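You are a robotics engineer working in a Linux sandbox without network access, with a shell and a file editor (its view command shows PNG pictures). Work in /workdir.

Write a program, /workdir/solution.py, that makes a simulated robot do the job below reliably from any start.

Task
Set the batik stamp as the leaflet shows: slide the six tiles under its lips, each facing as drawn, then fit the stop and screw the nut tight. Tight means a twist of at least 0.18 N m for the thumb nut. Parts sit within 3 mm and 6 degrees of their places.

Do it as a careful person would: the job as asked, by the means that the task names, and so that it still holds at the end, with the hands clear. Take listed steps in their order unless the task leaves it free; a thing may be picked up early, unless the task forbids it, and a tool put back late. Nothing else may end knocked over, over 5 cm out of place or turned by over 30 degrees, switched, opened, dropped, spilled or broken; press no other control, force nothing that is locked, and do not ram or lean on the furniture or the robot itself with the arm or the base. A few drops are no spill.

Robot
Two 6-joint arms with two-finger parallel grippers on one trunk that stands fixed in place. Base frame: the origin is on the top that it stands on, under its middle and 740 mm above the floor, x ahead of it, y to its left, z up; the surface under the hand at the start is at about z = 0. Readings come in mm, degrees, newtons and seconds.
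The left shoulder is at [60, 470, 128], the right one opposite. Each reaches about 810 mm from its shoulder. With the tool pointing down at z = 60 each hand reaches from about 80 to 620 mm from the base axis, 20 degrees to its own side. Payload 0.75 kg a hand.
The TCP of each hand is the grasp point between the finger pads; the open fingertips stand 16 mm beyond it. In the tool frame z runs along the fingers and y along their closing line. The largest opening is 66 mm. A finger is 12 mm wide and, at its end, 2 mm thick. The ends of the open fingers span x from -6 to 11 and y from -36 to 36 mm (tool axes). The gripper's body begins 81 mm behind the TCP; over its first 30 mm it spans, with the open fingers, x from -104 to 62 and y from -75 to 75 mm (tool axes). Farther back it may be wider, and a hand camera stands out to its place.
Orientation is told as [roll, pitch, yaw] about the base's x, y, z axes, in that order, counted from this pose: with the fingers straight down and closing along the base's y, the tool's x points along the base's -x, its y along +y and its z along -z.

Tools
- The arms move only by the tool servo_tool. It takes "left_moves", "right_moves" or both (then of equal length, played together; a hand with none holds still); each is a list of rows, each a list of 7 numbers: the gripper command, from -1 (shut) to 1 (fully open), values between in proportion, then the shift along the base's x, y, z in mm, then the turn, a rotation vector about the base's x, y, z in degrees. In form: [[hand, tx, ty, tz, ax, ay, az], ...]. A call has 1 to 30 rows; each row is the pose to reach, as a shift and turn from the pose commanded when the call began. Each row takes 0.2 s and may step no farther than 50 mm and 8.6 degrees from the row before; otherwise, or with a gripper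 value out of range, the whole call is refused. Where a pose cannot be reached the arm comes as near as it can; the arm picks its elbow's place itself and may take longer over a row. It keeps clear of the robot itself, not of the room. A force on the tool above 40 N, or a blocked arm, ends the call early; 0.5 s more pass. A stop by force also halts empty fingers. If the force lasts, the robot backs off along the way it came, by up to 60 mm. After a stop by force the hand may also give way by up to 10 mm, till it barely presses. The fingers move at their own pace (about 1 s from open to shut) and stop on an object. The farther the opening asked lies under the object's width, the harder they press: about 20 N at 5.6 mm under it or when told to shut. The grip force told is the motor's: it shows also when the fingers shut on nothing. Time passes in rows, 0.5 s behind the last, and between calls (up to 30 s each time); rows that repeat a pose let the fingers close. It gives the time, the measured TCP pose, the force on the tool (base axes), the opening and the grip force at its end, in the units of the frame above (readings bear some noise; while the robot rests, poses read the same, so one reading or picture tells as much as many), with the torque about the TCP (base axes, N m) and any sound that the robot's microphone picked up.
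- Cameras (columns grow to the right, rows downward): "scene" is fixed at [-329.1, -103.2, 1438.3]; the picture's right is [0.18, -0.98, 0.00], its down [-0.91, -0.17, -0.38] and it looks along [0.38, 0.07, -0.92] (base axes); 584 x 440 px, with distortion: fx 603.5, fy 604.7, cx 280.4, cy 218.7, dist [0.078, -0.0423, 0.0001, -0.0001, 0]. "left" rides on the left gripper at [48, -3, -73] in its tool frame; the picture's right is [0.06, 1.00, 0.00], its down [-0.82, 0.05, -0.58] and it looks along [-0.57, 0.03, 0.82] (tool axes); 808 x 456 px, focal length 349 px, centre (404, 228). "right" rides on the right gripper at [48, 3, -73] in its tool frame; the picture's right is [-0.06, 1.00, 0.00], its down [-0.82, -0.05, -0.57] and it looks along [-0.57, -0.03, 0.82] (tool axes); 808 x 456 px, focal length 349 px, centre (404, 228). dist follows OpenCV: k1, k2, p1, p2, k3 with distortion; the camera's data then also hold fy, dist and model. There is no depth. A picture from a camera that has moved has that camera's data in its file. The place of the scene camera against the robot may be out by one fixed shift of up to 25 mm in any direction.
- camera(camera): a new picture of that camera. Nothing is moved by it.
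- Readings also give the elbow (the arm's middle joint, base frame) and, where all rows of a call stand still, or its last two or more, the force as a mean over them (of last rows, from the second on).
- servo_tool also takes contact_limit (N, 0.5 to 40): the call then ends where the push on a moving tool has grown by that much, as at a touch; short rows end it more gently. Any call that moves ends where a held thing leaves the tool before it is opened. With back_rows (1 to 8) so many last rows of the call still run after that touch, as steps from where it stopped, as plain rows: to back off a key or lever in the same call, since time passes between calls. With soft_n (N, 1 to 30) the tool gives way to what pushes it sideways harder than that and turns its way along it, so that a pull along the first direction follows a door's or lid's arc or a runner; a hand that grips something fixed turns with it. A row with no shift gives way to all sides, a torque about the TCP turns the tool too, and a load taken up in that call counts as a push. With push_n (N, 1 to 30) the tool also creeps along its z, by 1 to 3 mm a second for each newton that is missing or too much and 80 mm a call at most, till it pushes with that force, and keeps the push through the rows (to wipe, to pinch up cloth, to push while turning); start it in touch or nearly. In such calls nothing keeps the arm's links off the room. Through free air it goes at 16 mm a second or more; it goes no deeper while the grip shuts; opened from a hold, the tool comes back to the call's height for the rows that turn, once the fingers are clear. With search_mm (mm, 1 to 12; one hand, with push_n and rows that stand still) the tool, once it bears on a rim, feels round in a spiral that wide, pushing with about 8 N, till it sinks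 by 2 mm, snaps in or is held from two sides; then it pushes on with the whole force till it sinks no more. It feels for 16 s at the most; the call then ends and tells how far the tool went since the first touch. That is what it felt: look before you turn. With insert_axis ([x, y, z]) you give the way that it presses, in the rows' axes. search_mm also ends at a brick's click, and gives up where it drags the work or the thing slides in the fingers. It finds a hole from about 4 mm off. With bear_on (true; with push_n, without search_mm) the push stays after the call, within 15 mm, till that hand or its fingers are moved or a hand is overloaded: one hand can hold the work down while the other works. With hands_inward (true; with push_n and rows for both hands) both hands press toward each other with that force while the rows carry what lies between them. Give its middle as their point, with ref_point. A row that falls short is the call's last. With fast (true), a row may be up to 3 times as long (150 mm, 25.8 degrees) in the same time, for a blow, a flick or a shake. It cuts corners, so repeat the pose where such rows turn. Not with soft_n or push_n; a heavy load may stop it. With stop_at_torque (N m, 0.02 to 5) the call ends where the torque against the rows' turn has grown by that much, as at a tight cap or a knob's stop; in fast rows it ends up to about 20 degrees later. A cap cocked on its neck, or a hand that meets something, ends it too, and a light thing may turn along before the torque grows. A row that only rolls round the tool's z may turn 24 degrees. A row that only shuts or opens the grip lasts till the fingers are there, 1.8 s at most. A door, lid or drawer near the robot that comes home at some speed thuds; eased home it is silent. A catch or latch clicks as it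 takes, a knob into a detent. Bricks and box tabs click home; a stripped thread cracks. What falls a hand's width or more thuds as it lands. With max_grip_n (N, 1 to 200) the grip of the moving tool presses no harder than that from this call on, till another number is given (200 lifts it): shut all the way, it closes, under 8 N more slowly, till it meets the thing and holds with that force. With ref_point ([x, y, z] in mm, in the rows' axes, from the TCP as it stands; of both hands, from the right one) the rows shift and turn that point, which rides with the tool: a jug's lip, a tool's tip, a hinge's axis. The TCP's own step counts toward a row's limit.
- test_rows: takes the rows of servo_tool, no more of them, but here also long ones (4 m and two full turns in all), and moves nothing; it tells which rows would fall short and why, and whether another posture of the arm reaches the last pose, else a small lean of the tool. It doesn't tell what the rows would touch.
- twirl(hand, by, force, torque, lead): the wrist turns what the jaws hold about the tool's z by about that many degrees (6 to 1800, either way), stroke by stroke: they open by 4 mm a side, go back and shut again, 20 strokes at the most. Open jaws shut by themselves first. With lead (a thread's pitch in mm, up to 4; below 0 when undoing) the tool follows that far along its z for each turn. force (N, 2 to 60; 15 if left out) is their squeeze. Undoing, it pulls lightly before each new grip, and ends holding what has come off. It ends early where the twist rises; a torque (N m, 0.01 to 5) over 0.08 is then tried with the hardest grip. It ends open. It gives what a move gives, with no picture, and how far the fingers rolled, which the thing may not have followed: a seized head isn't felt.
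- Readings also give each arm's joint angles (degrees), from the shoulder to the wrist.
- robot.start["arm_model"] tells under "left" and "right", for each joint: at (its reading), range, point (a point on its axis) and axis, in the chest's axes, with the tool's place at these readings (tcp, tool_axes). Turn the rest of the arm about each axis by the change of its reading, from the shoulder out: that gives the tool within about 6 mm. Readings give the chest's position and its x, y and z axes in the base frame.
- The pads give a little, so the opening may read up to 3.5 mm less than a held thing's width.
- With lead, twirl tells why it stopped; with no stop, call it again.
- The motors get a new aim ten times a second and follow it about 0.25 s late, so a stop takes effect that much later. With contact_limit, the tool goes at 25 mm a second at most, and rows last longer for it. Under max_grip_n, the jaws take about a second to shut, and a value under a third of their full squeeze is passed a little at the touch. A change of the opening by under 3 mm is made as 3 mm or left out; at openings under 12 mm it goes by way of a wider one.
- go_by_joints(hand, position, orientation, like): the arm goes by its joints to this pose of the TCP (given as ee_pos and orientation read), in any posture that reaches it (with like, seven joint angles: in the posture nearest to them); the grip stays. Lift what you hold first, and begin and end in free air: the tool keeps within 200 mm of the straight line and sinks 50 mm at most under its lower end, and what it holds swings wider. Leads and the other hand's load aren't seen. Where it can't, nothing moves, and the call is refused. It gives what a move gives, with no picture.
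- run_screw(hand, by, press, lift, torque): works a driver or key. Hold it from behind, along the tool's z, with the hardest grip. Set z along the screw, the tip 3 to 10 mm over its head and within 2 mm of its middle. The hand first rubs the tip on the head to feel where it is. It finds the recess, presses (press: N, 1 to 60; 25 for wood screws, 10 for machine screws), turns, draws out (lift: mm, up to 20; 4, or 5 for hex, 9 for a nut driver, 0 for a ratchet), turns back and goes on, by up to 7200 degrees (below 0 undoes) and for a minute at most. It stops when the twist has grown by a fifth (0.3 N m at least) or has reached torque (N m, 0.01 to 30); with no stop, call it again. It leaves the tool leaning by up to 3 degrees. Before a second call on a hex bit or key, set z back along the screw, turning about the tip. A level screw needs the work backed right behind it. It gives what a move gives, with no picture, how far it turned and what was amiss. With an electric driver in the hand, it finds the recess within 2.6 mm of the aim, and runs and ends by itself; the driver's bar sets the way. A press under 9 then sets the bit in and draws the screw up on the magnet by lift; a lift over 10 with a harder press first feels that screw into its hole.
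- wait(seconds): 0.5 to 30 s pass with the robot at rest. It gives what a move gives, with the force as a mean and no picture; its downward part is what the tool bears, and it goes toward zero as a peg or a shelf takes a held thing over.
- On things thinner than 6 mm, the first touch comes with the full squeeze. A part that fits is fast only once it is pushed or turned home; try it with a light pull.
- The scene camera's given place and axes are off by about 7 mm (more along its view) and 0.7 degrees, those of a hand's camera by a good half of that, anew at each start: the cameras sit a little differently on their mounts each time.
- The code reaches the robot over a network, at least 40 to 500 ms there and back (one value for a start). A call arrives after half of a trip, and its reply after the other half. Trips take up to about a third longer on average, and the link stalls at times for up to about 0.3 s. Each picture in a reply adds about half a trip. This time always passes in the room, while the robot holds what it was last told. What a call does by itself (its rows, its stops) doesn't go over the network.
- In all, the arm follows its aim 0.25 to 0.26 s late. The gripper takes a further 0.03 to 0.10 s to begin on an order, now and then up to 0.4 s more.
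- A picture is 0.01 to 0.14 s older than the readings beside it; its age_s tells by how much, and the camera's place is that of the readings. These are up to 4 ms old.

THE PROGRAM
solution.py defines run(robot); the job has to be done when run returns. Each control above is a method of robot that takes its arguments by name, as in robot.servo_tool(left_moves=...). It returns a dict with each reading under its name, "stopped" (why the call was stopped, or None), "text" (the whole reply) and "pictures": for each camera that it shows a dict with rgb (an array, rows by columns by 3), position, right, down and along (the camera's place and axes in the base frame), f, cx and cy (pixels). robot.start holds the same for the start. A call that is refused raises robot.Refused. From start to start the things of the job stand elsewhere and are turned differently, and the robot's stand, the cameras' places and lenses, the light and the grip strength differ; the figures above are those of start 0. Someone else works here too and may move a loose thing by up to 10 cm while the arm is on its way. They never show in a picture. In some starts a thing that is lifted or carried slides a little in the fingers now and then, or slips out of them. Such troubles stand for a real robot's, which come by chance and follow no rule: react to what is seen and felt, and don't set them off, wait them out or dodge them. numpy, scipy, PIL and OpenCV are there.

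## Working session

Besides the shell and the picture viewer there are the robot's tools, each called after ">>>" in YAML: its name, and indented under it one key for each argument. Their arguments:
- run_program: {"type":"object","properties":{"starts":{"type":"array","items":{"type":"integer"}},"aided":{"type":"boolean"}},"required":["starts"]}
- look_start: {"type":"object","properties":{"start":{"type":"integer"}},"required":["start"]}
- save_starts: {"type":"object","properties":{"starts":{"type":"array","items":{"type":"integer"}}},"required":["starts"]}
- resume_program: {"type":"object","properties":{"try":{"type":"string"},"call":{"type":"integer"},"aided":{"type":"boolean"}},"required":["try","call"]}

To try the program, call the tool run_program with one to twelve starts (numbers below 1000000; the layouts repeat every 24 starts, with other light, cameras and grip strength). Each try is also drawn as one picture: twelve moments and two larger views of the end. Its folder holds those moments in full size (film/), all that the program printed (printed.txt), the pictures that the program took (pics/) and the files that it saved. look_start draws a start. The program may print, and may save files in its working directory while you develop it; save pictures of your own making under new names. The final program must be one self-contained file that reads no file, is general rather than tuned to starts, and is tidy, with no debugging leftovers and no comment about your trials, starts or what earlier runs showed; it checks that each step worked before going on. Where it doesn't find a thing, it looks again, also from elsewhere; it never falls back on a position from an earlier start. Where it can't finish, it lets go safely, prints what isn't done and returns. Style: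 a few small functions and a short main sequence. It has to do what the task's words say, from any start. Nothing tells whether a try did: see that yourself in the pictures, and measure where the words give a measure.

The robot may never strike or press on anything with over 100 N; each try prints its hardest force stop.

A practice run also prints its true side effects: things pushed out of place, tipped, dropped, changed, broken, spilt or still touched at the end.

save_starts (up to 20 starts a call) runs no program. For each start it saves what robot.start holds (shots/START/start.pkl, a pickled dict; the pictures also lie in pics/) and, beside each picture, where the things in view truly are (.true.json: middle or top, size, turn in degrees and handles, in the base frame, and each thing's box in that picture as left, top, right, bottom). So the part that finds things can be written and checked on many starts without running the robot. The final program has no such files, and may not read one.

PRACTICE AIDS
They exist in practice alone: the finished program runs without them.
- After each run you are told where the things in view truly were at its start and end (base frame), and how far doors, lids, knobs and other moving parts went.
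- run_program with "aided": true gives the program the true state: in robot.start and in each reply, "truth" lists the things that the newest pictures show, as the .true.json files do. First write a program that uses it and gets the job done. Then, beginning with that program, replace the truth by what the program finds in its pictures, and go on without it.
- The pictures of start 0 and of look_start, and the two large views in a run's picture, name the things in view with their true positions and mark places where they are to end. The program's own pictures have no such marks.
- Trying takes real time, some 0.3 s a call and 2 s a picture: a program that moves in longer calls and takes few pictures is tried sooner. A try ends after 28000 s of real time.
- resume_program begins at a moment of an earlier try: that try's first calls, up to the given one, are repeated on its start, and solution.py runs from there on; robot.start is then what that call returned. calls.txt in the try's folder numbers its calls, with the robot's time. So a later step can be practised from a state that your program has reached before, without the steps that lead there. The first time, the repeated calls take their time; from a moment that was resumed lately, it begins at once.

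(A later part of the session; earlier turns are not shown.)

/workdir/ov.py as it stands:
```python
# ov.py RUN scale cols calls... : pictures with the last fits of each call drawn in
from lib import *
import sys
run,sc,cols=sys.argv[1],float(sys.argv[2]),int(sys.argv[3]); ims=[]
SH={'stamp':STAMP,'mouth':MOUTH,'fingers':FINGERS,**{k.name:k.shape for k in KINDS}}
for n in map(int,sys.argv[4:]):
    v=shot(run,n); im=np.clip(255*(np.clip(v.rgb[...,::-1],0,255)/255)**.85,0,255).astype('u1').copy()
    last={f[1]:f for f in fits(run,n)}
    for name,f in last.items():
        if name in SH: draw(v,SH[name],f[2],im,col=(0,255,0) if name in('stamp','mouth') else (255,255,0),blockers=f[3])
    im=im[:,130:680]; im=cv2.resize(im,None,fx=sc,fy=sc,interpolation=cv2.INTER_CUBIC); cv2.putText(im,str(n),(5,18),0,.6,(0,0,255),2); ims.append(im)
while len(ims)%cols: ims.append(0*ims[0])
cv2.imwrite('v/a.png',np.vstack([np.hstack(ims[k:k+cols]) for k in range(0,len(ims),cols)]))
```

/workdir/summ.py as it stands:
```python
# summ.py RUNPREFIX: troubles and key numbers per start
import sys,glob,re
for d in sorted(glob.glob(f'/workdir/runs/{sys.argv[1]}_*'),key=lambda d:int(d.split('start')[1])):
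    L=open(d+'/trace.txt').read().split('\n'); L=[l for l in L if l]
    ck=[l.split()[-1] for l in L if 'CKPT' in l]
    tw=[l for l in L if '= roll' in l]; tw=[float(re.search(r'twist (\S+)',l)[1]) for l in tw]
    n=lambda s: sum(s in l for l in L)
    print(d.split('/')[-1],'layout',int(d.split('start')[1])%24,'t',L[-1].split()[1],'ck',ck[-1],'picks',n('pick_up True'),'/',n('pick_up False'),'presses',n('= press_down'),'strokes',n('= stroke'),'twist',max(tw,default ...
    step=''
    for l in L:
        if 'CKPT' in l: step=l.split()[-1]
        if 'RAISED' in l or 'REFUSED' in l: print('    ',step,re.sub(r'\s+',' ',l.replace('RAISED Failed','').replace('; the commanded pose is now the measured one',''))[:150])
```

>>> run_program:
  starts: [72,73,74,75,76,77,78,79,80,81,82,83]

```text
start 72: the program ran to its end; ended at 930 s after 520 calls; force stops 0; side effects: none; picture: runs/018_start72/film.png
truly, at the start (base frame, mm): shoot tile middle [65.0, 247.0, 15.0], turned -8.0 degrees; flower tile middle [240.0, 226.0, 15.0], turned -4.0 degrees; fish tile middle [290.0, 484.0, 15.0], turned 5.0 degrees; fish tile middle [128.0, -95.0, 15.0], turned 3.0 degrees; flower tile middle [203.0, 298.0, 15.0], turned 169.0 degrees; shoot tile middle [107.0, 317.0, 15.0], turned -168.0 degrees; end stop middle [359.0, -185.0, 5.0], turned -108.0 degrees; thumb nut middle [274.0, 50.0, 7.0], turned -84.0 degrees; leaflet middle [423.0, 192.0, 133.0], turned -84.0 degrees
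truly, at the end (base frame, mm): shoot tile middle [140.0, 52.0, 81.0], turned 90.0 degrees; flower tile middle [140.0, 82.0, 81.0], turned -90.0 degrees; fish tile middle [140.0, 112.0, 81.0], turned 90.0 degrees; fish tile middle [140.0, 142.0, 81.0], turned -90.0 degrees; flower tile middle [140.0, 172.0, 81.0], turned 90.0 degrees; shoot tile middle [140.0, 202.0, 81.0], turned -90.0 degrees; end stop middle [140.0, 6.0, 71.0], turned -89.0 degrees; thumb nut middle [140.0, -5.0, 82.0], turned -68.0 degrees; leaflet middle [423.0, 192.0, 133.0], turned -84.0 degrees; stamp back middle [140.0, 100.0, 49.0], turned -90.0 degrees
Trouble in set_tile: the stamp was not seen from close by

start 73: the program ran to its end; ended at 738 s after 396 calls; force stops 8, the hardest at 50 N; side effects: none; picture: runs/018_start73/film.png
truly, at the start (base frame, mm): shoot tile middle [235.0, -65.0, 15.0], turned -3.0 degrees; flower tile middle [44.0, -175.0, 15.0], turned 35.0 degrees; fish tile middle [205.0, 114.0, 15.0], turned 74.0 degrees; fish tile middle [240.0, -172.0, 15.0], turned -93.0 degrees; flower tile middle [183.0, 264.0, 15.0], turned -146.0 degrees; shoot tile middle [339.0, 185.0, 15.0], turned -48.0 degrees; end stop middle [354.0, -401.0, 5.0], turned -134.0 degrees; thumb nut middle [259.0, -338.0, 7.0], turned 62.0 degrees; leaflet middle [400.0, -100.0, 133.0], turned -92.0 degrees; stamp back middle [140.0, -100.0, 49.0], turned -90.0 degrees
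truly, at the end (base frame, mm): shoot tile middle [-2.0, -273.0, 15.0], turned -61.0 degrees; flower tile middle [44.0, -175.0, 15.0], turned 35.0 degrees; fish tile middle [205.0, 114.0, 15.0], turned 74.0 degrees; fish tile middle [240.0, -172.0, 15.0], turned -93.0 degrees; flower tile middle [183.0, 264.0, 15.0], turned -146.0 degrees; shoot tile middle [339.0, 185.0, 15.0], turned -48.0 degrees; end stop middle [354.0, -401.0, 5.0], turned -134.0 degrees; thumb nut middle [259.0, -338.0, 7.0], turned 62.0 degrees; stamp back middle [140.0, -100.0, 49.0], turned -90.0 degrees; leaflet middle [400.0, -100.0, 133.0], turned -92.0 degrees
Trouble in set_tile: the right arm did not get there (stopped in row 9 (right hand): the force on the tool passed its limit at 49 N (the readings are from after the stop); the commanded pose is now the measured one)
Trouble in set_tile: the right arm did not get there (stopped in row 8 (right hand): the force on the tool passed its limit at 43 N (the readings are from after the stop); the commanded pose is now the measured one)
Trouble in set_tile: the right arm did not get there (stopped in row 8 (right hand): the force on the tool passed its limit at 45 N (the readings are from after the stop); the commanded pose is now the measured one)
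Trouble in set_tile: the right arm did not get there (stopped in row 8 (right hand): the force on the tool passed its limit at 47 N (the readings are from after the stop); the commanded pose is now the measured one)
Trouble in set_tile: the right arm did not get there (stopped in row 9 (right hand): the force on the tool passed its limit at 46 N (the readings are from after the stop); the commanded pose is now the measured one)
Trouble in set_tile: the right arm did not get there (stopped in row 8 (right hand): the force on the tool passed its limit at 48 N (the readings are from after the stop); the commanded pose is now the measured one)
Trouble in set_tile: the right arm did not get there (stopped in row 9 (right hand): the force on the tool passed its limit at 50 N (the readings are from after the stop); the commanded pose is now the measured one)
Trouble in set_tile: the right arm did not get there (stopped in row 8 (right hand): the force on the tool passed its limit at 47 N (the readings are from after the stop); the commanded pose is now the measured one)
Not done: tile 1 (shoot tile), tile 2 (flower tile), tile 3 (fish tile), tile 4 (fish tile), tile 5 (flower tile), tile 6 (shoot tile), the stop, the nut

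start 74: the program ran to its end; ended at 1250 s after 626 calls; force stops 0; side effects: none; picture: runs/018_start74/film.png
truly, at the start (base frame, mm): shoot tile middle [479.0, -56.0, 15.0], turned -144.0 degrees; flower tile middle [477.0, 297.0, 15.0], turned 166.0 degrees; fish tile middle [356.0, -127.0, 15.0], turned -157.0 degrees; fish tile middle [202.0, 369.0, 15.0], turned 108.0 degrees; flower tile middle [550.0, -190.0, 15.0], turned -121.0 degrees; shoot tile middle [516.0, -122.0, 15.0], turned -128.0 degrees; end stop middle [477.0, 175.0, 5.0], turned -20.0 degrees; thumb nut middle [352.0, 457.0, 7.0], turned 87.0 degrees; stamp back middle [360.0, 100.0, 49.0], turned 90.0 degrees; leaflet middle [174.0, 6.0, 133.0], turned 86.0 degrees
truly, at the end (base frame, mm): shoot tile middle [360.0, -2.0, 81.0], turned 90.0 degrees; flower tile middle [360.0, 28.0, 81.0], turned 90.0 degrees; fish tile middle [360.0, 88.0, 81.0], turned -90.0 degrees; fish tile middle [360.0, 58.0, 81.0], turned 90.0 degrees; flower tile middle [360.0, 118.0, 81.0], turned -90.0 degrees; shoot tile middle [361.0, 148.0, 81.0], turned -90.0 degrees; end stop middle [360.0, 194.0, 71.0], turned 90.0 degrees; thumb nut middle [360.0, 205.0, 82.0], turned -8.0 degrees
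Trouble in set_tile: the left arm did not get there (it fell short)
Trouble in set_tile: the left arm did not get there (it fell short)
Trouble in set_tile: the left arm did not get there (it fell short)

start 75: the program ran to its end; ended at 970 s after 612 calls; force stops 3, the hardest at 40 N; side effects: none; picture: runs/018_start75/film.png
truly, at the start (base frame, mm): shoot tile middle [225.0, 336.0, 15.0], turned 15.0 degrees; flower tile middle [279.0, -211.0, 15.0], turned 9.0 degrees; fish tile middle [53.0, 162.0, 15.0], turned 156.0 degrees; fish tile middle [104.0, -112.0, 15.0], turned 42.0 degrees; flower tile middle [98.0, 270.0, 15.0], turned 20.0 degrees; shoot tile middle [221.0, 209.0, 15.0], turned 169.0 degrees; end stop middle [257.0, 39.0, 5.0], turned -62.0 degrees; thumb nut middle [188.0, -98.0, 7.0], turned -30.0 degrees; leaflet middle [421.0, 112.0, 133.0], turned -94.0 degrees
truly, at the end (base frame, mm): shoot tile middle [-13.0, -149.0, 15.0], turned -58.0 degrees; flower tile middle [279.0, -211.0, 15.0], turned 9.0 degrees; fish tile middle [53.0, 162.0, 15.0], turned 156.0 degrees; fish tile middle [104.0, -112.0, 15.0], turned 42.0 degrees; flower tile middle [98.0, 270.0, 15.0], turned 20.0 degrees; shoot tile middle [221.0, 209.0, 15.0], turned 169.0 degrees; end stop middle [257.0, 39.0, 5.0], turned -62.0 degrees; thumb nut middle [188.0, -98.0, 7.0], turned -30.0 degrees; stamp back middle [141.0, 70.0, 57.0], turned -90.0 degrees; leaflet middle [421.0, 112.0, 133.0], turned -94.0 degrees
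Trouble in set_tile: the shoot tile does not go in
Trouble in set_tile: the left arm did not get there (stopped in row 13 (left hand): the force on the tool passed its limit at 40 N (the readings are from after the stop); the commanded pose is now the measured one)
Trouble in set_tile: the stamp was not seen from close by
Trouble in set_tile: the left arm did not get there (stopped in row 7 (left hand): the force on the tool passed its limit at 40 N (the readings are from after the stop); the commanded pose is now the measured one)
Trouble in set_tile: the stamp was not seen from close by
Trouble in set_tile: the stamp was not seen from close by
Trouble in set_tile: the right arm did not get there (stopped in row 4 (right hand): the force on the tool passed its limit at 40 N (the readings are from after the stop); the commanded pose is now the measured one)
Trouble in set_tile: the stamp was not seen from close by
Not done: tile 1 (shoot tile), tile 2 (flower tile), tile 3 (fish tile), tile 4 (fish tile), tile 5 (flower tile), tile 6 (shoot tile), the stop, the nut

start 76: the program ran to its end; ended at 1091 s after 642 calls; force stops 0; side effects: none; picture: runs/018_start76/film.png
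truly, at the start (base frame, mm): shoot tile middle [260.0, -259.0, 15.0], turned -124.0 degrees; flower tile middle [262.0, 193.0, 15.0], turned -84.0 degrees; fish tile middle [288.0, -402.0, 15.0], turned 28.0 degrees; fish tile middle [-2.0, 268.0, 15.0], turned 51.0 degrees; flower tile middle [121.0, -227.0, 15.0], turned -66.0 degrees; shoot tile middle [-19.0, -163.0, 15.0], turned -1.0 degrees; end stop middle [9.0, 139.0, 5.0], turned -30.0 degrees; thumb nut middle [201.0, 340.0, 7.0], turned -146.0 degrees
truly, at the end (base frame, mm): shoot tile middle [110.0, -2.0, 81.0], turned -90.0 degrees; flower tile middle [110.0, -122.0, 81.0], turned -90.0 degrees; fish tile middle [110.0, -62.0, 81.0], turned -90.0 degrees; fish tile middle [110.0, -92.0, 81.0], turned 90.0 degrees; flower tile middle [110.0, -32.0, 81.0], turned -90.0 degrees; shoot tile middle [110.0, -152.0, 81.0], turned 90.0 degrees; end stop middle [109.0, 43.0, 71.0], turned 90.0 degrees; thumb nut middle [110.0, 55.0, 82.0], turned 173.0 degrees

start 77: the program ran to its end; ended at 772 s after 398 calls; force stops 0; side effects: none; picture: runs/018_start77/film.png
truly, at the start (base frame, mm): shoot tile middle [133.0, 163.0, 15.0], turned 64.0 degrees; flower tile middle [10.0, -146.0, 15.0], turned -166.0 degrees; fish tile middle [287.0, -103.0, 15.0], turned -51.0 degrees; fish tile middle [285.0, -230.0, 15.0], turned 160.0 degrees; flower tile middle [96.0, 103.0, 15.0], turned 60.0 degrees; shoot tile middle [-34.0, 152.0, 15.0], turned 157.0 degrees; end stop middle [32.0, -320.0, 5.0], turned 68.0 degrees; thumb nut middle [68.0, -160.0, 7.0], turned 23.0 degrees; leaflet middle [444.0, -149.0, 133.0], turned -85.0 degrees; stamp back middle [140.0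, -100.0, 49.0], turned -90.0 degrees
truly, at the end (base frame, mm): shoot tile middle [139.0, -149.0, 81.0], turned 90.0 degrees; flower tile middle [139.0, -29.0, 81.0], turned -90.0 degrees; fish tile middle [139.0, -89.0, 81.0], turned 90.0 degrees; fish tile middle [139.0, -59.0, 81.0], turned -90.0 degrees; flower tile middle [139.0, -119.0, 81.0], turned 90.0 degrees; shoot tile middle [139.0, 1.0, 81.0], turned -90.0 degrees; end stop middle [140.0, -193.0, 71.0], turned -90.0 degrees; thumb nut middle [140.0, -205.0, 82.0], turned 105.0 degrees; stamp back middle [140.0, -100.0, 49.0], turned -90.0 degrees; leaflet middle [444.0, -149.0, 133.0], turned -85.0 degrees

start 78: the program ran to its end; ended at 973 s after 551 calls; force stops 0; side effects: none; picture: runs/018_start78/film.png
truly, at the start (base frame, mm): shoot tile middle [213.0, -3.0, 15.0], turned -35.0 degrees; flower tile middle [192.0, -403.0, 15.0], turned 66.0 degrees; fish tile middle [109.0, 119.0, 15.0], turned -104.0 degrees; fish tile middle [108.0, -307.0, 15.0], turned 44.0 degrees; flower tile middle [193.0, 143.0, 15.0], turned -109.0 degrees; shoot tile middle [230.0, 223.0, 15.0], turned 7.0 degrees; end stop middle [23.0, -317.0, 5.0], turned 159.0 degrees; thumb nut middle [80.0, -215.0, 7.0], turned -55.0 degrees; leaflet middle [426.0, -133.0, 133.0], turned -91.0 degrees; stamp back middle [140.0, -50.0, 49.0], turned -90.0 degrees
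truly, at the end (base frame, mm): shoot tile middle [140.0, 52.0, 81.0], turned -90.0 degrees; flower tile middle [140.0, 22.0, 81.0], turned 90.0 degrees; fish tile middle [140.0, -38.0, 81.0], turned 90.0 degrees; fish tile middle [140.0, -8.0, 81.0], turned -90.0 degrees; flower tile middle [140.0, -68.0, 81.0], turned -90.0 degrees; shoot tile middle [140.0, -98.0, 81.0], turned 90.0 degrees; end stop middle [140.0, -142.0, 71.0], turned -90.0 degrees; thumb nut middle [140.0, -155.0, 82.0], turned -38.0 degrees; leaflet middle [426.0, -133.0, 133.0], turned -91.0 degrees
Trouble in set_tile: the shoot tile can't be grasped
Trouble in set_tile: the fish tile can't be grasped
Trouble in set_tile: the fish tile can't be grasped
Trouble in set_tile: the fish tile can't be grasped
Trouble in set_tile: the fish tile can't be grasped
Trouble in set_tile: the fish tile can't be grasped
Trouble in set_tile: the fish tile can't be grasped

start 79: the program ran to its end; ended at 894 s after 528 calls; force stops 0; side effects: none; picture: runs/018_start79/film.png
truly, at the start (base frame, mm): shoot tile middle [244.0, 337.0, 15.0], turned 104.0 degrees; flower tile middle [265.0, -231.0, 15.0], turned -159.0 degrees; fish tile middle [216.0, 77.0, 15.0], turned 156.0 degrees; fish tile middle [49.0, -180.0, 15.0], turned -72.0 degrees; flower tile middle [18.0, 241.0, 15.0], turned 126.0 degrees; shoot tile middle [-19.0, 178.0, 15.0], turned 154.0 degrees; end stop middle [156.0, -350.0, 5.0], turned 148.0 degrees; thumb nut middle [131.0, -190.0, 7.0], turned 88.0 degrees; leaflet middle [427.0, 56.0, 133.0], turned -87.0 degrees
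truly, at the end (base frame, mm): shoot tile middle [140.0, -48.0, 81.0], turned 90.0 degrees; flower tile middle [140.0, 72.0, 81.0], turned -90.0 degrees; fish tile middle [140.0, 12.0, 81.0], turned 90.0 degrees; fish tile middle [140.0, 42.0, 81.0], turned -90.0 degrees; flower tile middle [140.0, -18.0, 81.0], turned 90.0 degrees; shoot tile middle [140.0, 102.0, 81.0], turned -90.0 degrees; end stop middle [140.0, -93.0, 71.0], turned -90.0 degrees; thumb nut middle [140.0, -105.0, 82.0], turned 80.0 degrees

start 80: the program ran to its end; ended at 896 s after 510 calls; force stops 0; side effects: none; picture: runs/018_start80/film.png
truly, at the start (base frame, mm): shoot tile middle [274.0, 132.0, 15.0], turned -89.0 degrees; flower tile middle [22.0, -306.0, 15.0], turned -167.0 degrees; fish tile middle [11.0, 235.0, 15.0], turned -58.0 degrees; fish tile middle [150.0, -115.0, 15.0], turned -118.0 degrees; flower tile middle [109.0, 297.0, 15.0], turned 74.0 degrees; shoot tile middle [192.0, 271.0, 15.0], turned -76.0 degrees; end stop middle [141.0, -225.0, 5.0], turned -125.0 degrees; thumb nut middle [240.0, -80.0, 7.0], turned -133.0 degrees; leaflet middle [446.0, 104.0, 133.0], turned -82.0 degrees; stamp back middle [140.0, 100.0, 49.0], turned -90.0 degrees
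truly, at the end (base frame, mm): shoot tile middle [140.0, 202.0, 81.0], turned -90.0 degrees; flower tile middle [140.0, 172.0, 81.0], turned 90.0 degrees; fish tile middle [140.0, 112.0, 81.0], turned 90.0 degrees; fish tile middle [140.0, 142.0, 81.0], turned -90.0 degrees; flower tile middle [140.0, 82.0, 81.0], turned 90.0 degrees; shoot tile middle [140.0, 52.0, 81.0], turned 90.0 degrees; end stop middle [140.0, 8.0, 71.0], turned -89.0 degrees; thumb nut middle [140.0, -5.0, 82.0], turned -135.0 degrees; stamp back middle [140.0, 100.0, 49.0], turned -90.0 degrees

start 81: the program ran to its end; ended at 960 s after 514 calls; force stops 0; side effects: none; picture: runs/018_start81/film.png
truly, at the start (base frame, mm): shoot tile middle [99.0, 271.0, 15.0], turned 29.0 degrees; flower tile middle [220.0, -143.0, 15.0], turned -104.0 degrees; fish tile middle [99.0, 144.0, 15.0], turned -156.0 degrees; fish tile middle [248.0, -300.0, 15.0], turned -44.0 degrees; flower tile middle [259.0, 47.0, 15.0], turned -68.0 degrees; shoot tile middle [30.0, 174.0, 15.0], turned -142.0 degrees; end stop middle [233.0, -69.0, 5.0], turned -84.0 degrees; thumb nut middle [87.0, -294.0, 7.0], turned -20.0 degrees
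truly, at the end (base frame, mm): shoot tile middle [140.0, -148.0, 81.0], turned 90.0 degrees; flower tile middle [140.0, -28.0, 81.0], turned -90.0 degrees; fish tile middle [140.0, -88.0, 81.0], turned 90.0 degrees; fish tile middle [140.0, -58.0, 81.0], turned -90.0 degrees; flower tile middle [140.0, -118.0, 81.0], turned -90.0 degrees; shoot tile middle [140.0, 2.0, 81.0], turned -90.0 degrees; end stop middle [139.0, -193.0, 71.0], turned -90.0 degrees; thumb nut middle [140.0, -205.0, 82.0], turned -10.0 degrees; stamp back middle [140.0, -100.0, 49.0], turned -90.0 degrees
Trouble in set_tile: the right arm did not get there (stopped in row 7 (right hand): the held thing left the tool; the commanded pose is now the measured one)
Trouble in set_tile: the left arm did not get there (stopped in row 7 (left hand): the held thing left the tool; the commanded pose is now the measured one)

start 82: the program ran to its end; ended at 737 s after 401 calls; force stops 0; side effects: none; picture: runs/018_start82/film.png
truly, at the start (base frame, mm): shoot tile middle [151.0, 212.0, 15.0], turned -138.0 degrees; flower tile middle [218.0, -257.0, 15.0], turned 116.0 degrees; fish tile middle [217.0, -9.0, 15.0], turned 63.0 degrees; fish tile middle [233.0, -180.0, 15.0], turned 8.0 degrees; flower tile middle [138.0, 303.0, 15.0], turned 1.0 degrees; shoot tile middle [223.0, 118.0, 15.0], turned -85.0 degrees; end stop middle [410.0, -379.0, 5.0], turned -175.0 degrees; thumb nut middle [46.0, -302.0, 7.0], turned -44.0 degrees; leaflet middle [441.0, -79.0, 133.0], turned -81.0 degrees; stamp back middle [140.0, -100.0, 49.0], turned -90.0 degrees
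truly, at the end (base frame, mm): shoot tile middle [139.0, -148.0, 81.0], turned 90.0 degrees; flower tile middle [139.0, -28.0, 81.0], turned 90.0 degrees; fish tile middle [139.0, -88.0, 81.0], turned 90.0 degrees; fish tile middle [139.0, -58.0, 81.0], turned -90.0 degrees; flower tile middle [139.0, -118.0, 81.0], turned 90.0 degrees; shoot tile middle [139.0, 2.0, 81.0], turned -90.0 degrees; end stop middle [140.0, -193.0, 71.0], turned -90.0 degrees; thumb nut middle [140.0, -205.0, 82.0], turned -37.0 degrees; stamp back middle [140.0, -100.0, 49.0], turned -90.0 degrees

start 83: the program ran to its end; ended at 727 s after 418 calls; force stops 0; side effects: none; picture: runs/018_start83/film.png
truly, at the start (base frame, mm): shoot tile middle [224.0, -74.0, 15.0], turned 108.0 degrees; flower tile middle [200.0, -327.0, 15.0], turned -64.0 degrees; fish tile middle [178.0, 324.0, 15.0], turned -13.0 degrees; fish tile middle [195.0, -249.0, 15.0], turned 4.0 degrees; flower tile middle [130.0, 172.0, 15.0], turned 58.0 degrees; shoot tile middle [254.0, 142.0, 15.0], turned 4.0 degrees; end stop middle [276.0, -225.0, 5.0], turned 95.0 degrees; thumb nut middle [-7.0, -315.0, 7.0], turned 24.0 degrees; leaflet middle [413.0, 24.0, 133.0], turned -91.0 degrees; stamp back middle [140.0, 0.0, 49.0], turned -90.0 degrees
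truly, at the end (base frame, mm): shoot tile middle [269.0, -11.0, 15.0], turned 108.0 degrees; flower tile middle [140.0, 15.0, 81.0], turned -91.0 degrees; fish tile middle [139.0, -48.0, 81.0], turned 90.0 degrees; fish tile middle [140.0, -15.0, 81.0], turned -91.0 degrees; flower tile middle [130.0, 172.0, 15.0], turned 58.0 degrees; shoot tile middle [140.0, 45.0, 81.0], turned -91.0 degrees; end stop middle [276.0, -225.0, 5.0], turned 95.0 degrees; thumb nut middle [-7.0, -315.0, 7.0], turned 24.0 degrees
Trouble in set_tile: the fish tile is not in the fingers as it was
Trouble in set_tile: the fish tile is not in the fingers as it was
Trouble in set_tile: the flower tile can't be grasped
Trouble in set_tile: the flower tile can't be grasped
Trouble in set_tile: the flower tile can't be grasped
Trouble in set_tile: the flower tile can't be grasped
Trouble in set_tile: the flower tile can't be grasped
Trouble in set_tile: the flower tile can't be grasped
Trouble in set_tile: the flower tile can't be grasped
Trouble in set_tile: the flower tile can't be grasped
Not done: tile 5 (flower tile), tile 6 (shoot tile), the stop, the nut
```

```bash
cd /workdir && python summ.py 018
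```

```text
018_start72 layout 0 t 930 ck 8 picks 11 / 0 presses 9 strokes 11 twist 0.34 | ok
     2 103 189 stamp_in ('the stamp was not seen from close by')
018_start73 layout 1 t 738 ck 1 picks 8 / 2 presses 8 strokes 0 twist 0 | NOT DONE
     1  71 145 slide_in ('the right arm did not get there (stopped in row 9 (right hand): the force on the tool passed its limit at 49 N (the readings are fr
     1 127 248 slide_in ('the right arm did not get there (stopped in row 8 (right hand): the force on the tool passed its limit at 43 N (the readings are fr
     1 165 317 slide_in ('the right arm did not get there (stopped in row 8 (right hand): the force on the tool passed its limit at 45 N (the readings are fr
     1 211 400 slide_in ('the right arm did not get there (stopped in row 8 (right hand): the force on the tool passed its limit at 47 N (the readings are fr
     1 241 455 slide_in ('the right arm did not get there (stopped in row 9 (right hand): the force on the tool passed its limit at 46 N (the readings are fr
     1 287 537 slide_in ('the right arm did not get there (stopped in row 8 (right hand): the force on the tool passed its limit at 48 N (the readings are fr
     1 335 622 slide_in ('the right arm did not get there (stopped in row 9 (right hand): the force on the tool passed its limit at 50 N (the readings are fr
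     1 383 708 slide_in ('the right arm did not get there (stopped in row 8 (right hand): the force on the tool passed its limit at 47 N (the readings are fr
018_start74 layout 2 t 1250 ck 8 picks 13 / 0 presses 11 strokes 8 twist 0.32 | ok
     4 238 466 pick_up ('the left arm did not get there (it fell short)')
     4 258 516 set_tile ('the left arm did not get there (it fell short)')
     5 334 664 pick_up ('the left arm did not get there (it fell short)')
018_start75 layout 3 t 970 ck 1 picks 9 / 4 presses 12 strokes 0 twist 0 | NOT DONE
     1 124 188 lower_into ('the shoot tile does not go in')
     1 169 260 slide_in ('the left arm did not get there (stopped in row 13 (left hand): the force on the tool passed its limit at 40 N (the readings are fro
     1 203 317 stamp_in ('the stamp was not seen from close by')
     1 385 589 press_down ('the left arm did not get there (stopped in row 7 (left hand): the force on the tool passed its limit at 40 N (the readings are fr
     1 427 673 stamp_in ('the stamp was not seen from close by')
     1 450 710 stamp_in ('the stamp was not seen from close by')
     1 514 812 settle ('the right arm did not get there (stopped in row 4 (right hand): the force on the tool passed its limit at 40 N (the readings are from
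     1 600 945 stamp_in ('the stamp was not seen from close by')
018_start76 layout 4 t 1091 ck 8 picks 10 / 1 presses 10 strokes 13 twist 0.37 | ok
018_start77 layout 5 t 772 ck 8 picks 10 / 0 presses 9 strokes 8 twist 0.34 | ok
018_start78 layout 6 t 973 ck 8 picks 11 / 3 presses 12 strokes 8 twist 0.33 | ok
     1  39 72 set_tile ("the shoot tile can't be grasped")
     4 182 331 set_tile ("the fish tile can't be grasped")
     4 188 339 set_tile ("the fish tile can't be grasped")
     4 194 345 set_tile ("the fish tile can't be grasped")
     4 200 353 set_tile ("the fish tile can't be grasped")
     4 206 360 set_tile ("the fish tile can't be grasped")
     4 212 367 set_tile ("the fish tile can't be grasped")
018_start79 layout 7 t 894 ck 8 picks 10 / 0 presses 14 strokes 8 twist 0.34 | ok
018_start80 layout 8 t 896 ck 8 picks 10 / 1 presses 10 strokes 9 twist 0.43 | ok
018_start81 layout 9 t 960 ck 8 picks 11 / 0 presses 8 strokes 8 twist 0.33 | ok
     2 104 198 pick_up ('the right arm did not get there (stopped in row 7 (right hand): the held thing left the tool)')
     6 300 538 pick_up ('the left arm did not get there (stopped in row 7 (left hand): the held thing left the tool)')
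018_start82 layout 10 t 736 ck 8 picks 11 / 0 presses 9 strokes 8 twist 0.34 | ok
018_start83 layout 11 t 727 ck 5 picks 6 / 1 presses 7 strokes 0 twist 0 | NOT DONE
     4 237 422 look_at_held ('the fish tile is not in the fingers as it was')
     4 290 515 look_at_held ('the fish tile is not in the fingers as it was')
     5 371 662 set_tile ("the flower tile can't be grasped")
     5 377 670 set_tile ("the flower tile can't be grasped")
     5 383 678 set_tile ("the flower tile can't be grasped")
     5 389 686 set_tile ("the flower tile can't be grasped")
     5 395 694 set_tile ("the flower tile can't be grasped")
     5 401 701 set_tile ("the flower tile can't be grasped")
     5 407 709 set_tile ("the flower tile can't be grasped")
     5 413 717 set_tile ("the flower tile can't be grasped")
```

```bash
cd /workdir
grep -v " move " runs/018_start73/trace.txt | cut -c1-170 | sed -n '1,75p'
```

```text
  0     0  CKPT 0
  0     0  survey 
  4     8   fit fingers <fit 52 0.74> [10.3  2.5 -1.7 -0.0  0.0  0.0]
  7    15   fit fingers <fit 45 0.64> [15.3  7.2 -6.1 -0.0  0.0  0.0]
 10    21   fit stamp <fit 588 0.99> [  16.8   -0.9   -9.2    0.9    4.4 -178.5]
 13    30   fit stamp <fit 565 0.95> [ 20.4   0.2 -13.0  -2.5   1.8   2.4]
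 14    35   sweep 
 36    78  = survey [  -0.1   -0.1   -0.6    2.1   -1.4    0.2   -0.1   -0.1   -1.6   -3.1    1.6    1.5  146.0 -104.3  270.7] <flower tile [188.0 257.9   0.0] 0> <shoot 
 36    78  CKPT 1
 36    78  set_tile  shoot tile 0
 38    83     fit shoot tile <fit 188 0.71> [-0.4  0.5 -0.9 -0.1  0.0 -1.0]
 38    83    = measure <shoot tile [245.8 -63.8  -0.2] -1>
 38    83   = find <shoot tile [245.8 -63.8  -0.2] -1>
 38    83   = plan_for <right g[  -3.0    0.0   28.0 -180.0    0.0    0.0] to [83.0  0.0 67.0  0.0  0.0  0.0] True 4>
 40    88     fit shoot tile <fit 174 0.69> [-3.3 -7.2  2.7 -0.2  0.3 -0.6]
 40    88    = measure <shoot tile [243.2 -70.3   1.2] -1>
 42    93    = settle True [ 0.8  0.1 -1.0 -0.8 -0.1 -0.6]
 44    97    = settle True [-0.8 -0.8 -0.7  0.1  0.3 -0.5]
 45    99    = set_gap F[1.6 2.8 2.6] gap 29.0
 45    99    = held_in [-32.1  97.3   1.2   0.0  -0.0  87.8] F[1.6 2.8 2.6] gap 29.0
 46   101   = pick_up True
 48   106    fit shoot tile <fit 160 0.69> [ 0.8 -3.5  0.3  0.1  0.3  0.1]
 48   106   = look_at_held [ -3.3   3.0 -28.9  -0.7   0.3 179.5]
 48   106    fit mouth <fit 101 0.74> [-0.0 -0.8  0.9 -0.0 -0.2  0.9]
 48   106   = stamp_in held at [ 81.5  -2.9 109.2   0.5   2.8  -0.8]
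 49   109   = settle True [ 1.0  0.1  1.3  0.6  0.6 -0.4]
 50   109   fit shoot tile <fit 161 0.69> [-0.0 -0.0 -0.1 -0.0 -0.1  0.1]
 50   109   fit shoot tile <fit 87 0.37> [ 0.3  0.3 -1.0  1.0 -0.8  0.3]
 50   109   lower_into  right [83.0  0.0 67.0  0.0  0.0  0.0] 9 (1.2, 0.3, 2, 1.2, 2, 0.8) [(0, 0), (1, 0), (-1, 0), (0, 0.8), (0, -0.8)]
 51   112    hover_over  right [83.0  0.0 67.0  0.0  0.0  0.0] 9 (1.2, 0.3, 2, 1.2, 2, 0.8)
 52   112      fit shoot tile <fit 166 0.72> [-0.0  0.0 -0.1  0.1 -0.0  0.1]
 52   112     = look_at_held [ -3.3   2.9 -28.9  -0.6   0.4 179.6]
 52   112      fit mouth <fit 187 0.90> [-5.7  0.2 -0.2 -0.1 -0.2  0.1]
 52   112     = stamp_in held at [86.5  0.3 76.4  0.6  2.0 -0.1]
 55   119     = settle True [ 0.4  0.1 -0.3 -0.4  0.6 -0.2]
 56   119      fit shoot tile <fit 169 0.71> [ 0.1 -0.0  0.0  0.0 -0.1 -0.0]
 56   119     = look_at_held [ -3.3   2.9 -28.9  -0.5   0.4 179.5]
 56   119      fit mouth <fit 185 0.93> [-1.7 -0.0 -0.3 -0.1  0.0  0.2]
 56   119     = stamp_in held at [81.1  1.2 75.7  0.6  2.3 -0.3]
 57   122     = settle True [ 0.3  0.1 -0.1  0.0  0.6 -0.3]
 58   122      fit shoot tile <fit 170 0.72> [ 0.0  0.0  0.0  0.0 -0.0  0.0]
 58   122     = look_at_held [ -3.3   2.9 -28.9  -0.4   0.5 179.5]
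 58   122      fit mouth <fit 188 0.90> [-0.9 -0.1 -0.4 -0.1  0.1  0.1]
 58   122     = stamp_in held at [80.9  1.3 76.1  0.6  2.3 -0.3]
 64   134     = settle True [ 0.2 -0.2  0.6 -0.2  0.8  0.1]
 65   134      fit shoot tile <fit 170 0.71> [-0.0 -0.0 -0.1 -0.0 -0.1 -0.0]
 65   134     = look_at_held [ -3.3   2.9 -29.0  -0.3   0.4 179.5]
 65   134      fit mouth <fit 193 0.93> [-0.6  0.1 -0.2  0.0  0.1  0.1]
 65   134     = stamp_in held at [80.9  1.0 76.7  0.3  2.4  0.1]
 66   137     = settle True [-0.2 -0.1  0.8 -0.3  0.7  0.1]
 67   137      fit shoot tile <fit 170 0.70> [-0.0  0.0  0.1  0.0  0.1  0.0]
 67   137     = look_at_held [ -3.3   2.9 -28.9  -0.5   0.5 179.5]
 67   137      fit mouth <fit 182 0.89> [-0.4  0.0 -0.2 -0.0  0.1  0.1]
 67   137     = stamp_in held at [80.4  1.1 77.1  0.4  2.6  0.2]
 68   140     = settle True [-0.2 -0.1  1.3 -0.2  0.8  0.1]
 68   140    = held_in [81.2  0.4 77.2  0.3  2.4  0.1] F[ 0.7 -0.4 -2.5] gap 29.0
 69   142    = press_down 14.2 F[-2.7 -5.1 14.4] gap 29.0
 70   142     fit shoot tile <fit 176 0.73> [-0.0  0.1 -0.1  0.3  0.1 -0.2]
 70   142    = look_at_held [ -3.3   2.8 -29.0  -0.7   1.0 179.4]
 70   142     fit mouth <fit 214 0.93> [-0.3 -0.1 -0.3 -0.0  0.1  0.2]
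 70   142    = stamp_in held at [81.7  0.5 66.6  0.1  0.7 -0.2]
 70   142    = held_in [81.7  0.5 66.6  0.1  0.7 -0.2] F[-2.7 -5.1 14.4] gap 29.0
 70   142   slide_in  right [ 143.6 -100.6   -0.2    0.1    0.1  -89.3]
 70   142    = held_in [81.7  0.5 66.6  0.1  0.7 -0.2] F[-2.7 -5.1 14.4] gap 29.0
 71   145    TEXT servo_tool {} right joints allow a turn about the tool's z of: [190.0, -150.0] | stops so far: 1, the hardest at 49 N | stopped in row 9 (right hand): t
 71   145   slide_in RAISED Failed('the right arm did not get there (stopped in row 9 (right hand): the force on the tool passed its limit at 49 N (the readings are from 
 71   145  recover 
 73   148   = held_in [73.2  0.5 66.6  0.3 -1.0 -0.6] F[-1.9 -6.2  8.5] gap 29.0
 73   148   = held_in [73.2  0.5 66.6  0.3 -1.0 -0.6] F[-1.9 -6.2  8.5] gap 29.0
 74   150   = held_in [77.1  0.6 66.5  1.2  0.7 -0.4] F[0.3 4.7 1.0] gap 29.0
 74   150   = held_in [77.1  0.6 66.5  1.2  0.7 -0.4] F[0.3 4.7 1.0] gap 29.0
 75   153   = held_in [79.2  1.0 66.6  2.3  2.4  0.0] F[-0.7  5.7  0.9] gap 29.0
 75   153   = held_in [79.2  1.0 66.6  2.3  2.4  0.0] F[-0.7  5.7  0.9] gap 29.0
 76   156   = held_in [83.2  0.7 66.6  3.1  4.5  0.0] F[0.8 5.6 1.1] gap 29.0
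 77   158   put_down  right [ -10.0 -270.0    0.0    0.0    0.0  -60.0]
```

```bash
cd /workdir && sed -n '/^ 71 /p' runs/018_start73/trace.txt | cut -c1-500; grep "= held_in\|press_down\|RAISED" runs/018_start73/trace.txt | cut -c1-130 | sed -n '13,50p'; sed -n 60,78p runs/018_start73/calls.txt | cut -c1-330; OMP_NUM_THREADS=1 python ov.py 018_start73 0.95 3 4 7 48 67 70 126
```

```text
 71   145    TEXT servo_tool {} right joints allow a turn about the tool's z of: [190.0, -150.0] | stops so far: 1, the hardest at 49 N | stopped in row 9 (right hand): the force on the tool passed its limit at 49 N (the readings are from after the stop); the commanded pose is now the measured one
 71   145   slide_in RAISED Failed('the right arm did not get there (stopped in row 9 (right hand): the force on the tool passed its limit at 49 N (the readings are from after the stop); the commanded pose is now the measured one)')
 71   145  recover 
 76   156   = held_in [83.2  0.7 66.6  3.1  4.5  0.0] F[0.8 5.6 1.1] gap 29.0
117   229    = held_in [ 168.1 -157.5   -0.2   -0.0   -0.0   28.1] F[ 0.7  1.9 -0.6] gap 29.0
124   241    = held_in [81.1  0.9 75.1  0.8  1.4 -0.1] F[-0.1 -0.4 -1.8] gap 29.0
125   244    = press_down 12.1 F[-2.9 -5.3 12.0] gap 29.0
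126   244    = held_in [81.4  0.6 66.7  0.7  0.4  0.0] F[-2.9 -5.3 12.0] gap 29.0
126   244    = held_in [81.4  0.6 66.7  0.7  0.4  0.0] F[-2.9 -5.3 12.0] gap 29.0
127   248   slide_in RAISED Failed('the right arm did not get there (stopped in row 8 (right hand): the force on the tool passed i
129   250   = held_in [74.7 -0.1 66.1  0.1 -1.4 -0.8] F[ 0.5  0.2 -4.7] gap 29.0
129   250   = held_in [74.7 -0.1 66.1  0.1 -1.4 -0.8] F[ 0.5  0.2 -4.7] gap 29.0
130   252   = held_in [80.4  0.1 66.0  0.4 -0.6 -0.2] F[ 0.2  5.4 -0.5] gap 29.0
130   252   = held_in [80.4  0.1 66.0  0.4 -0.6 -0.2] F[ 0.2  5.4 -0.5] gap 29.0
131   255   = held_in [84.7 -0.1 66.5  0.5  0.1 -0.1] F[ 0.6  6.1 -0.7] gap 29.0
146   284    = held_in [ 164.8 -150.8    0.2    0.0   -0.0   29.5] F[ 1.0 -1.2  0.7] gap 29.0
162   310    = held_in [80.8  1.0 75.7  1.0  1.7  0.2] F[-1.2 -2.3  1.2] gap 29.0
163   313    = press_down 12.7 F[-2.8 -5.3  8.7] gap 29.0
164   313    = held_in [81.4  0.5 66.8  0.4  0.1  0.4] F[-2.8 -5.3  8.7] gap 29.0
164   313    = held_in [81.4  0.5 66.8  0.4  0.1  0.4] F[-2.8 -5.3  8.7] gap 29.0
165   317   slide_in RAISED Failed('the right arm did not get there (stopped in row 8 (right hand): the force on the tool passed i
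167   319   = held_in [74.0 -0.0 66.0  0.1 -1.3 -0.4] F[-0.1 -0.6  4.6] gap 29.0
167   319   = held_in [74.0 -0.0 66.0  0.1 -1.3 -0.4] F[-0.1 -0.6  4.6] gap 29.0
168   321   = held_in [77.4 -0.0 66.2  0.3 -0.3  0.3] F[1.2 5.8 7.4] gap 29.0
168   321   = held_in [77.4 -0.0 66.2  0.3 -0.3  0.3] F[1.2 5.8 7.4] gap 29.0
169   324   = held_in [78.4  0.2 66.0  0.7  0.9  0.2] F[0.0 7.1 7.8] gap 29.0
169   324   = held_in [78.4  0.2 66.0  0.7  0.9  0.2] F[0.0 7.1 7.8] gap 29.0
170   326   = held_in [85.2 -0.3 66.0  0.7  1.5  0.5] F[0.4 5.1 5.6] gap 29.0
186   357    = held_in [ 166.6 -149.8    0.1   -0.0   -0.0   29.7] F[ 0.6 -0.4  0.7] gap 29.0
208   395    = held_in [80.4  0.4 74.9  0.5  2.4  0.0] F[-1.9 -1.4 -1.3] gap 29.0
209   397    = press_down 11.9 F[-2.8 -5.4  6.9] gap 29.0
210   397    = held_in [81.2  0.5 66.9  0.0  0.8  0.1] F[-2.8 -5.4  6.9] gap 29.0
210   397    = held_in [81.2  0.5 66.9  0.0  0.8  0.1] F[-2.8 -5.4  6.9] gap 29.0
211   400   slide_in RAISED Failed('the right arm did not get there (stopped in row 8 (right hand): the force on the tool passed i
213   403   = held_in [74.2  0.0 66.3 -0.5 -1.0  0.2] F[-1.2 -2.4 -1.8] gap 29.0
213   403   = held_in [74.2  0.0 66.3 -0.5 -1.0  0.2] F[-1.2 -2.4 -1.8] gap 29.0
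214   405   = held_in [77.9 -0.6 66.4 -0.6 -0.2  1.0] F[0.0 7.0 6.1] gap 29.0
214   405   = held_in [77.9 -0.6 66.4 -0.6 -0.2  1.0] F[0.0 7.0 6.1] gap 29.0
215   407   = held_in [81.5 -0.7 66.7 -0.7  0.5  1.6] F[0.5 5.7 5.8] gap 29.0
231   438    = held_in [ 166.9 -149.4    0.3   -0.0    0.0   29.0] F[-0.3 -0.3  3.3] gap 29.0
238   449    = held_in [80.5  0.5 76.6  0.1  1.5  0.4] F[-0.3  1.9  1.5] gap 29.0
60 126.3 s servo_tool
61 128.2 s servo_tool
62 130.1 s servo_tool
63 132.0 s servo_tool
64 133.9 s servo_tool
65 134.3 s camera
66 136.7 s servo_tool
67 137.1 s camera
68 139.5 s servo_tool
69 141.8 s servo_tool
70 142.2 s camera
71 145.3 s servo_tool
72 146.4 s servo_tool
73 147.5 s servo_tool
74 150.4 s servo_tool
75 153.2 s servo_tool
76 155.9 s servo_tool
77 158.2 s servo_tool
78 161.9 s servo_tool
```

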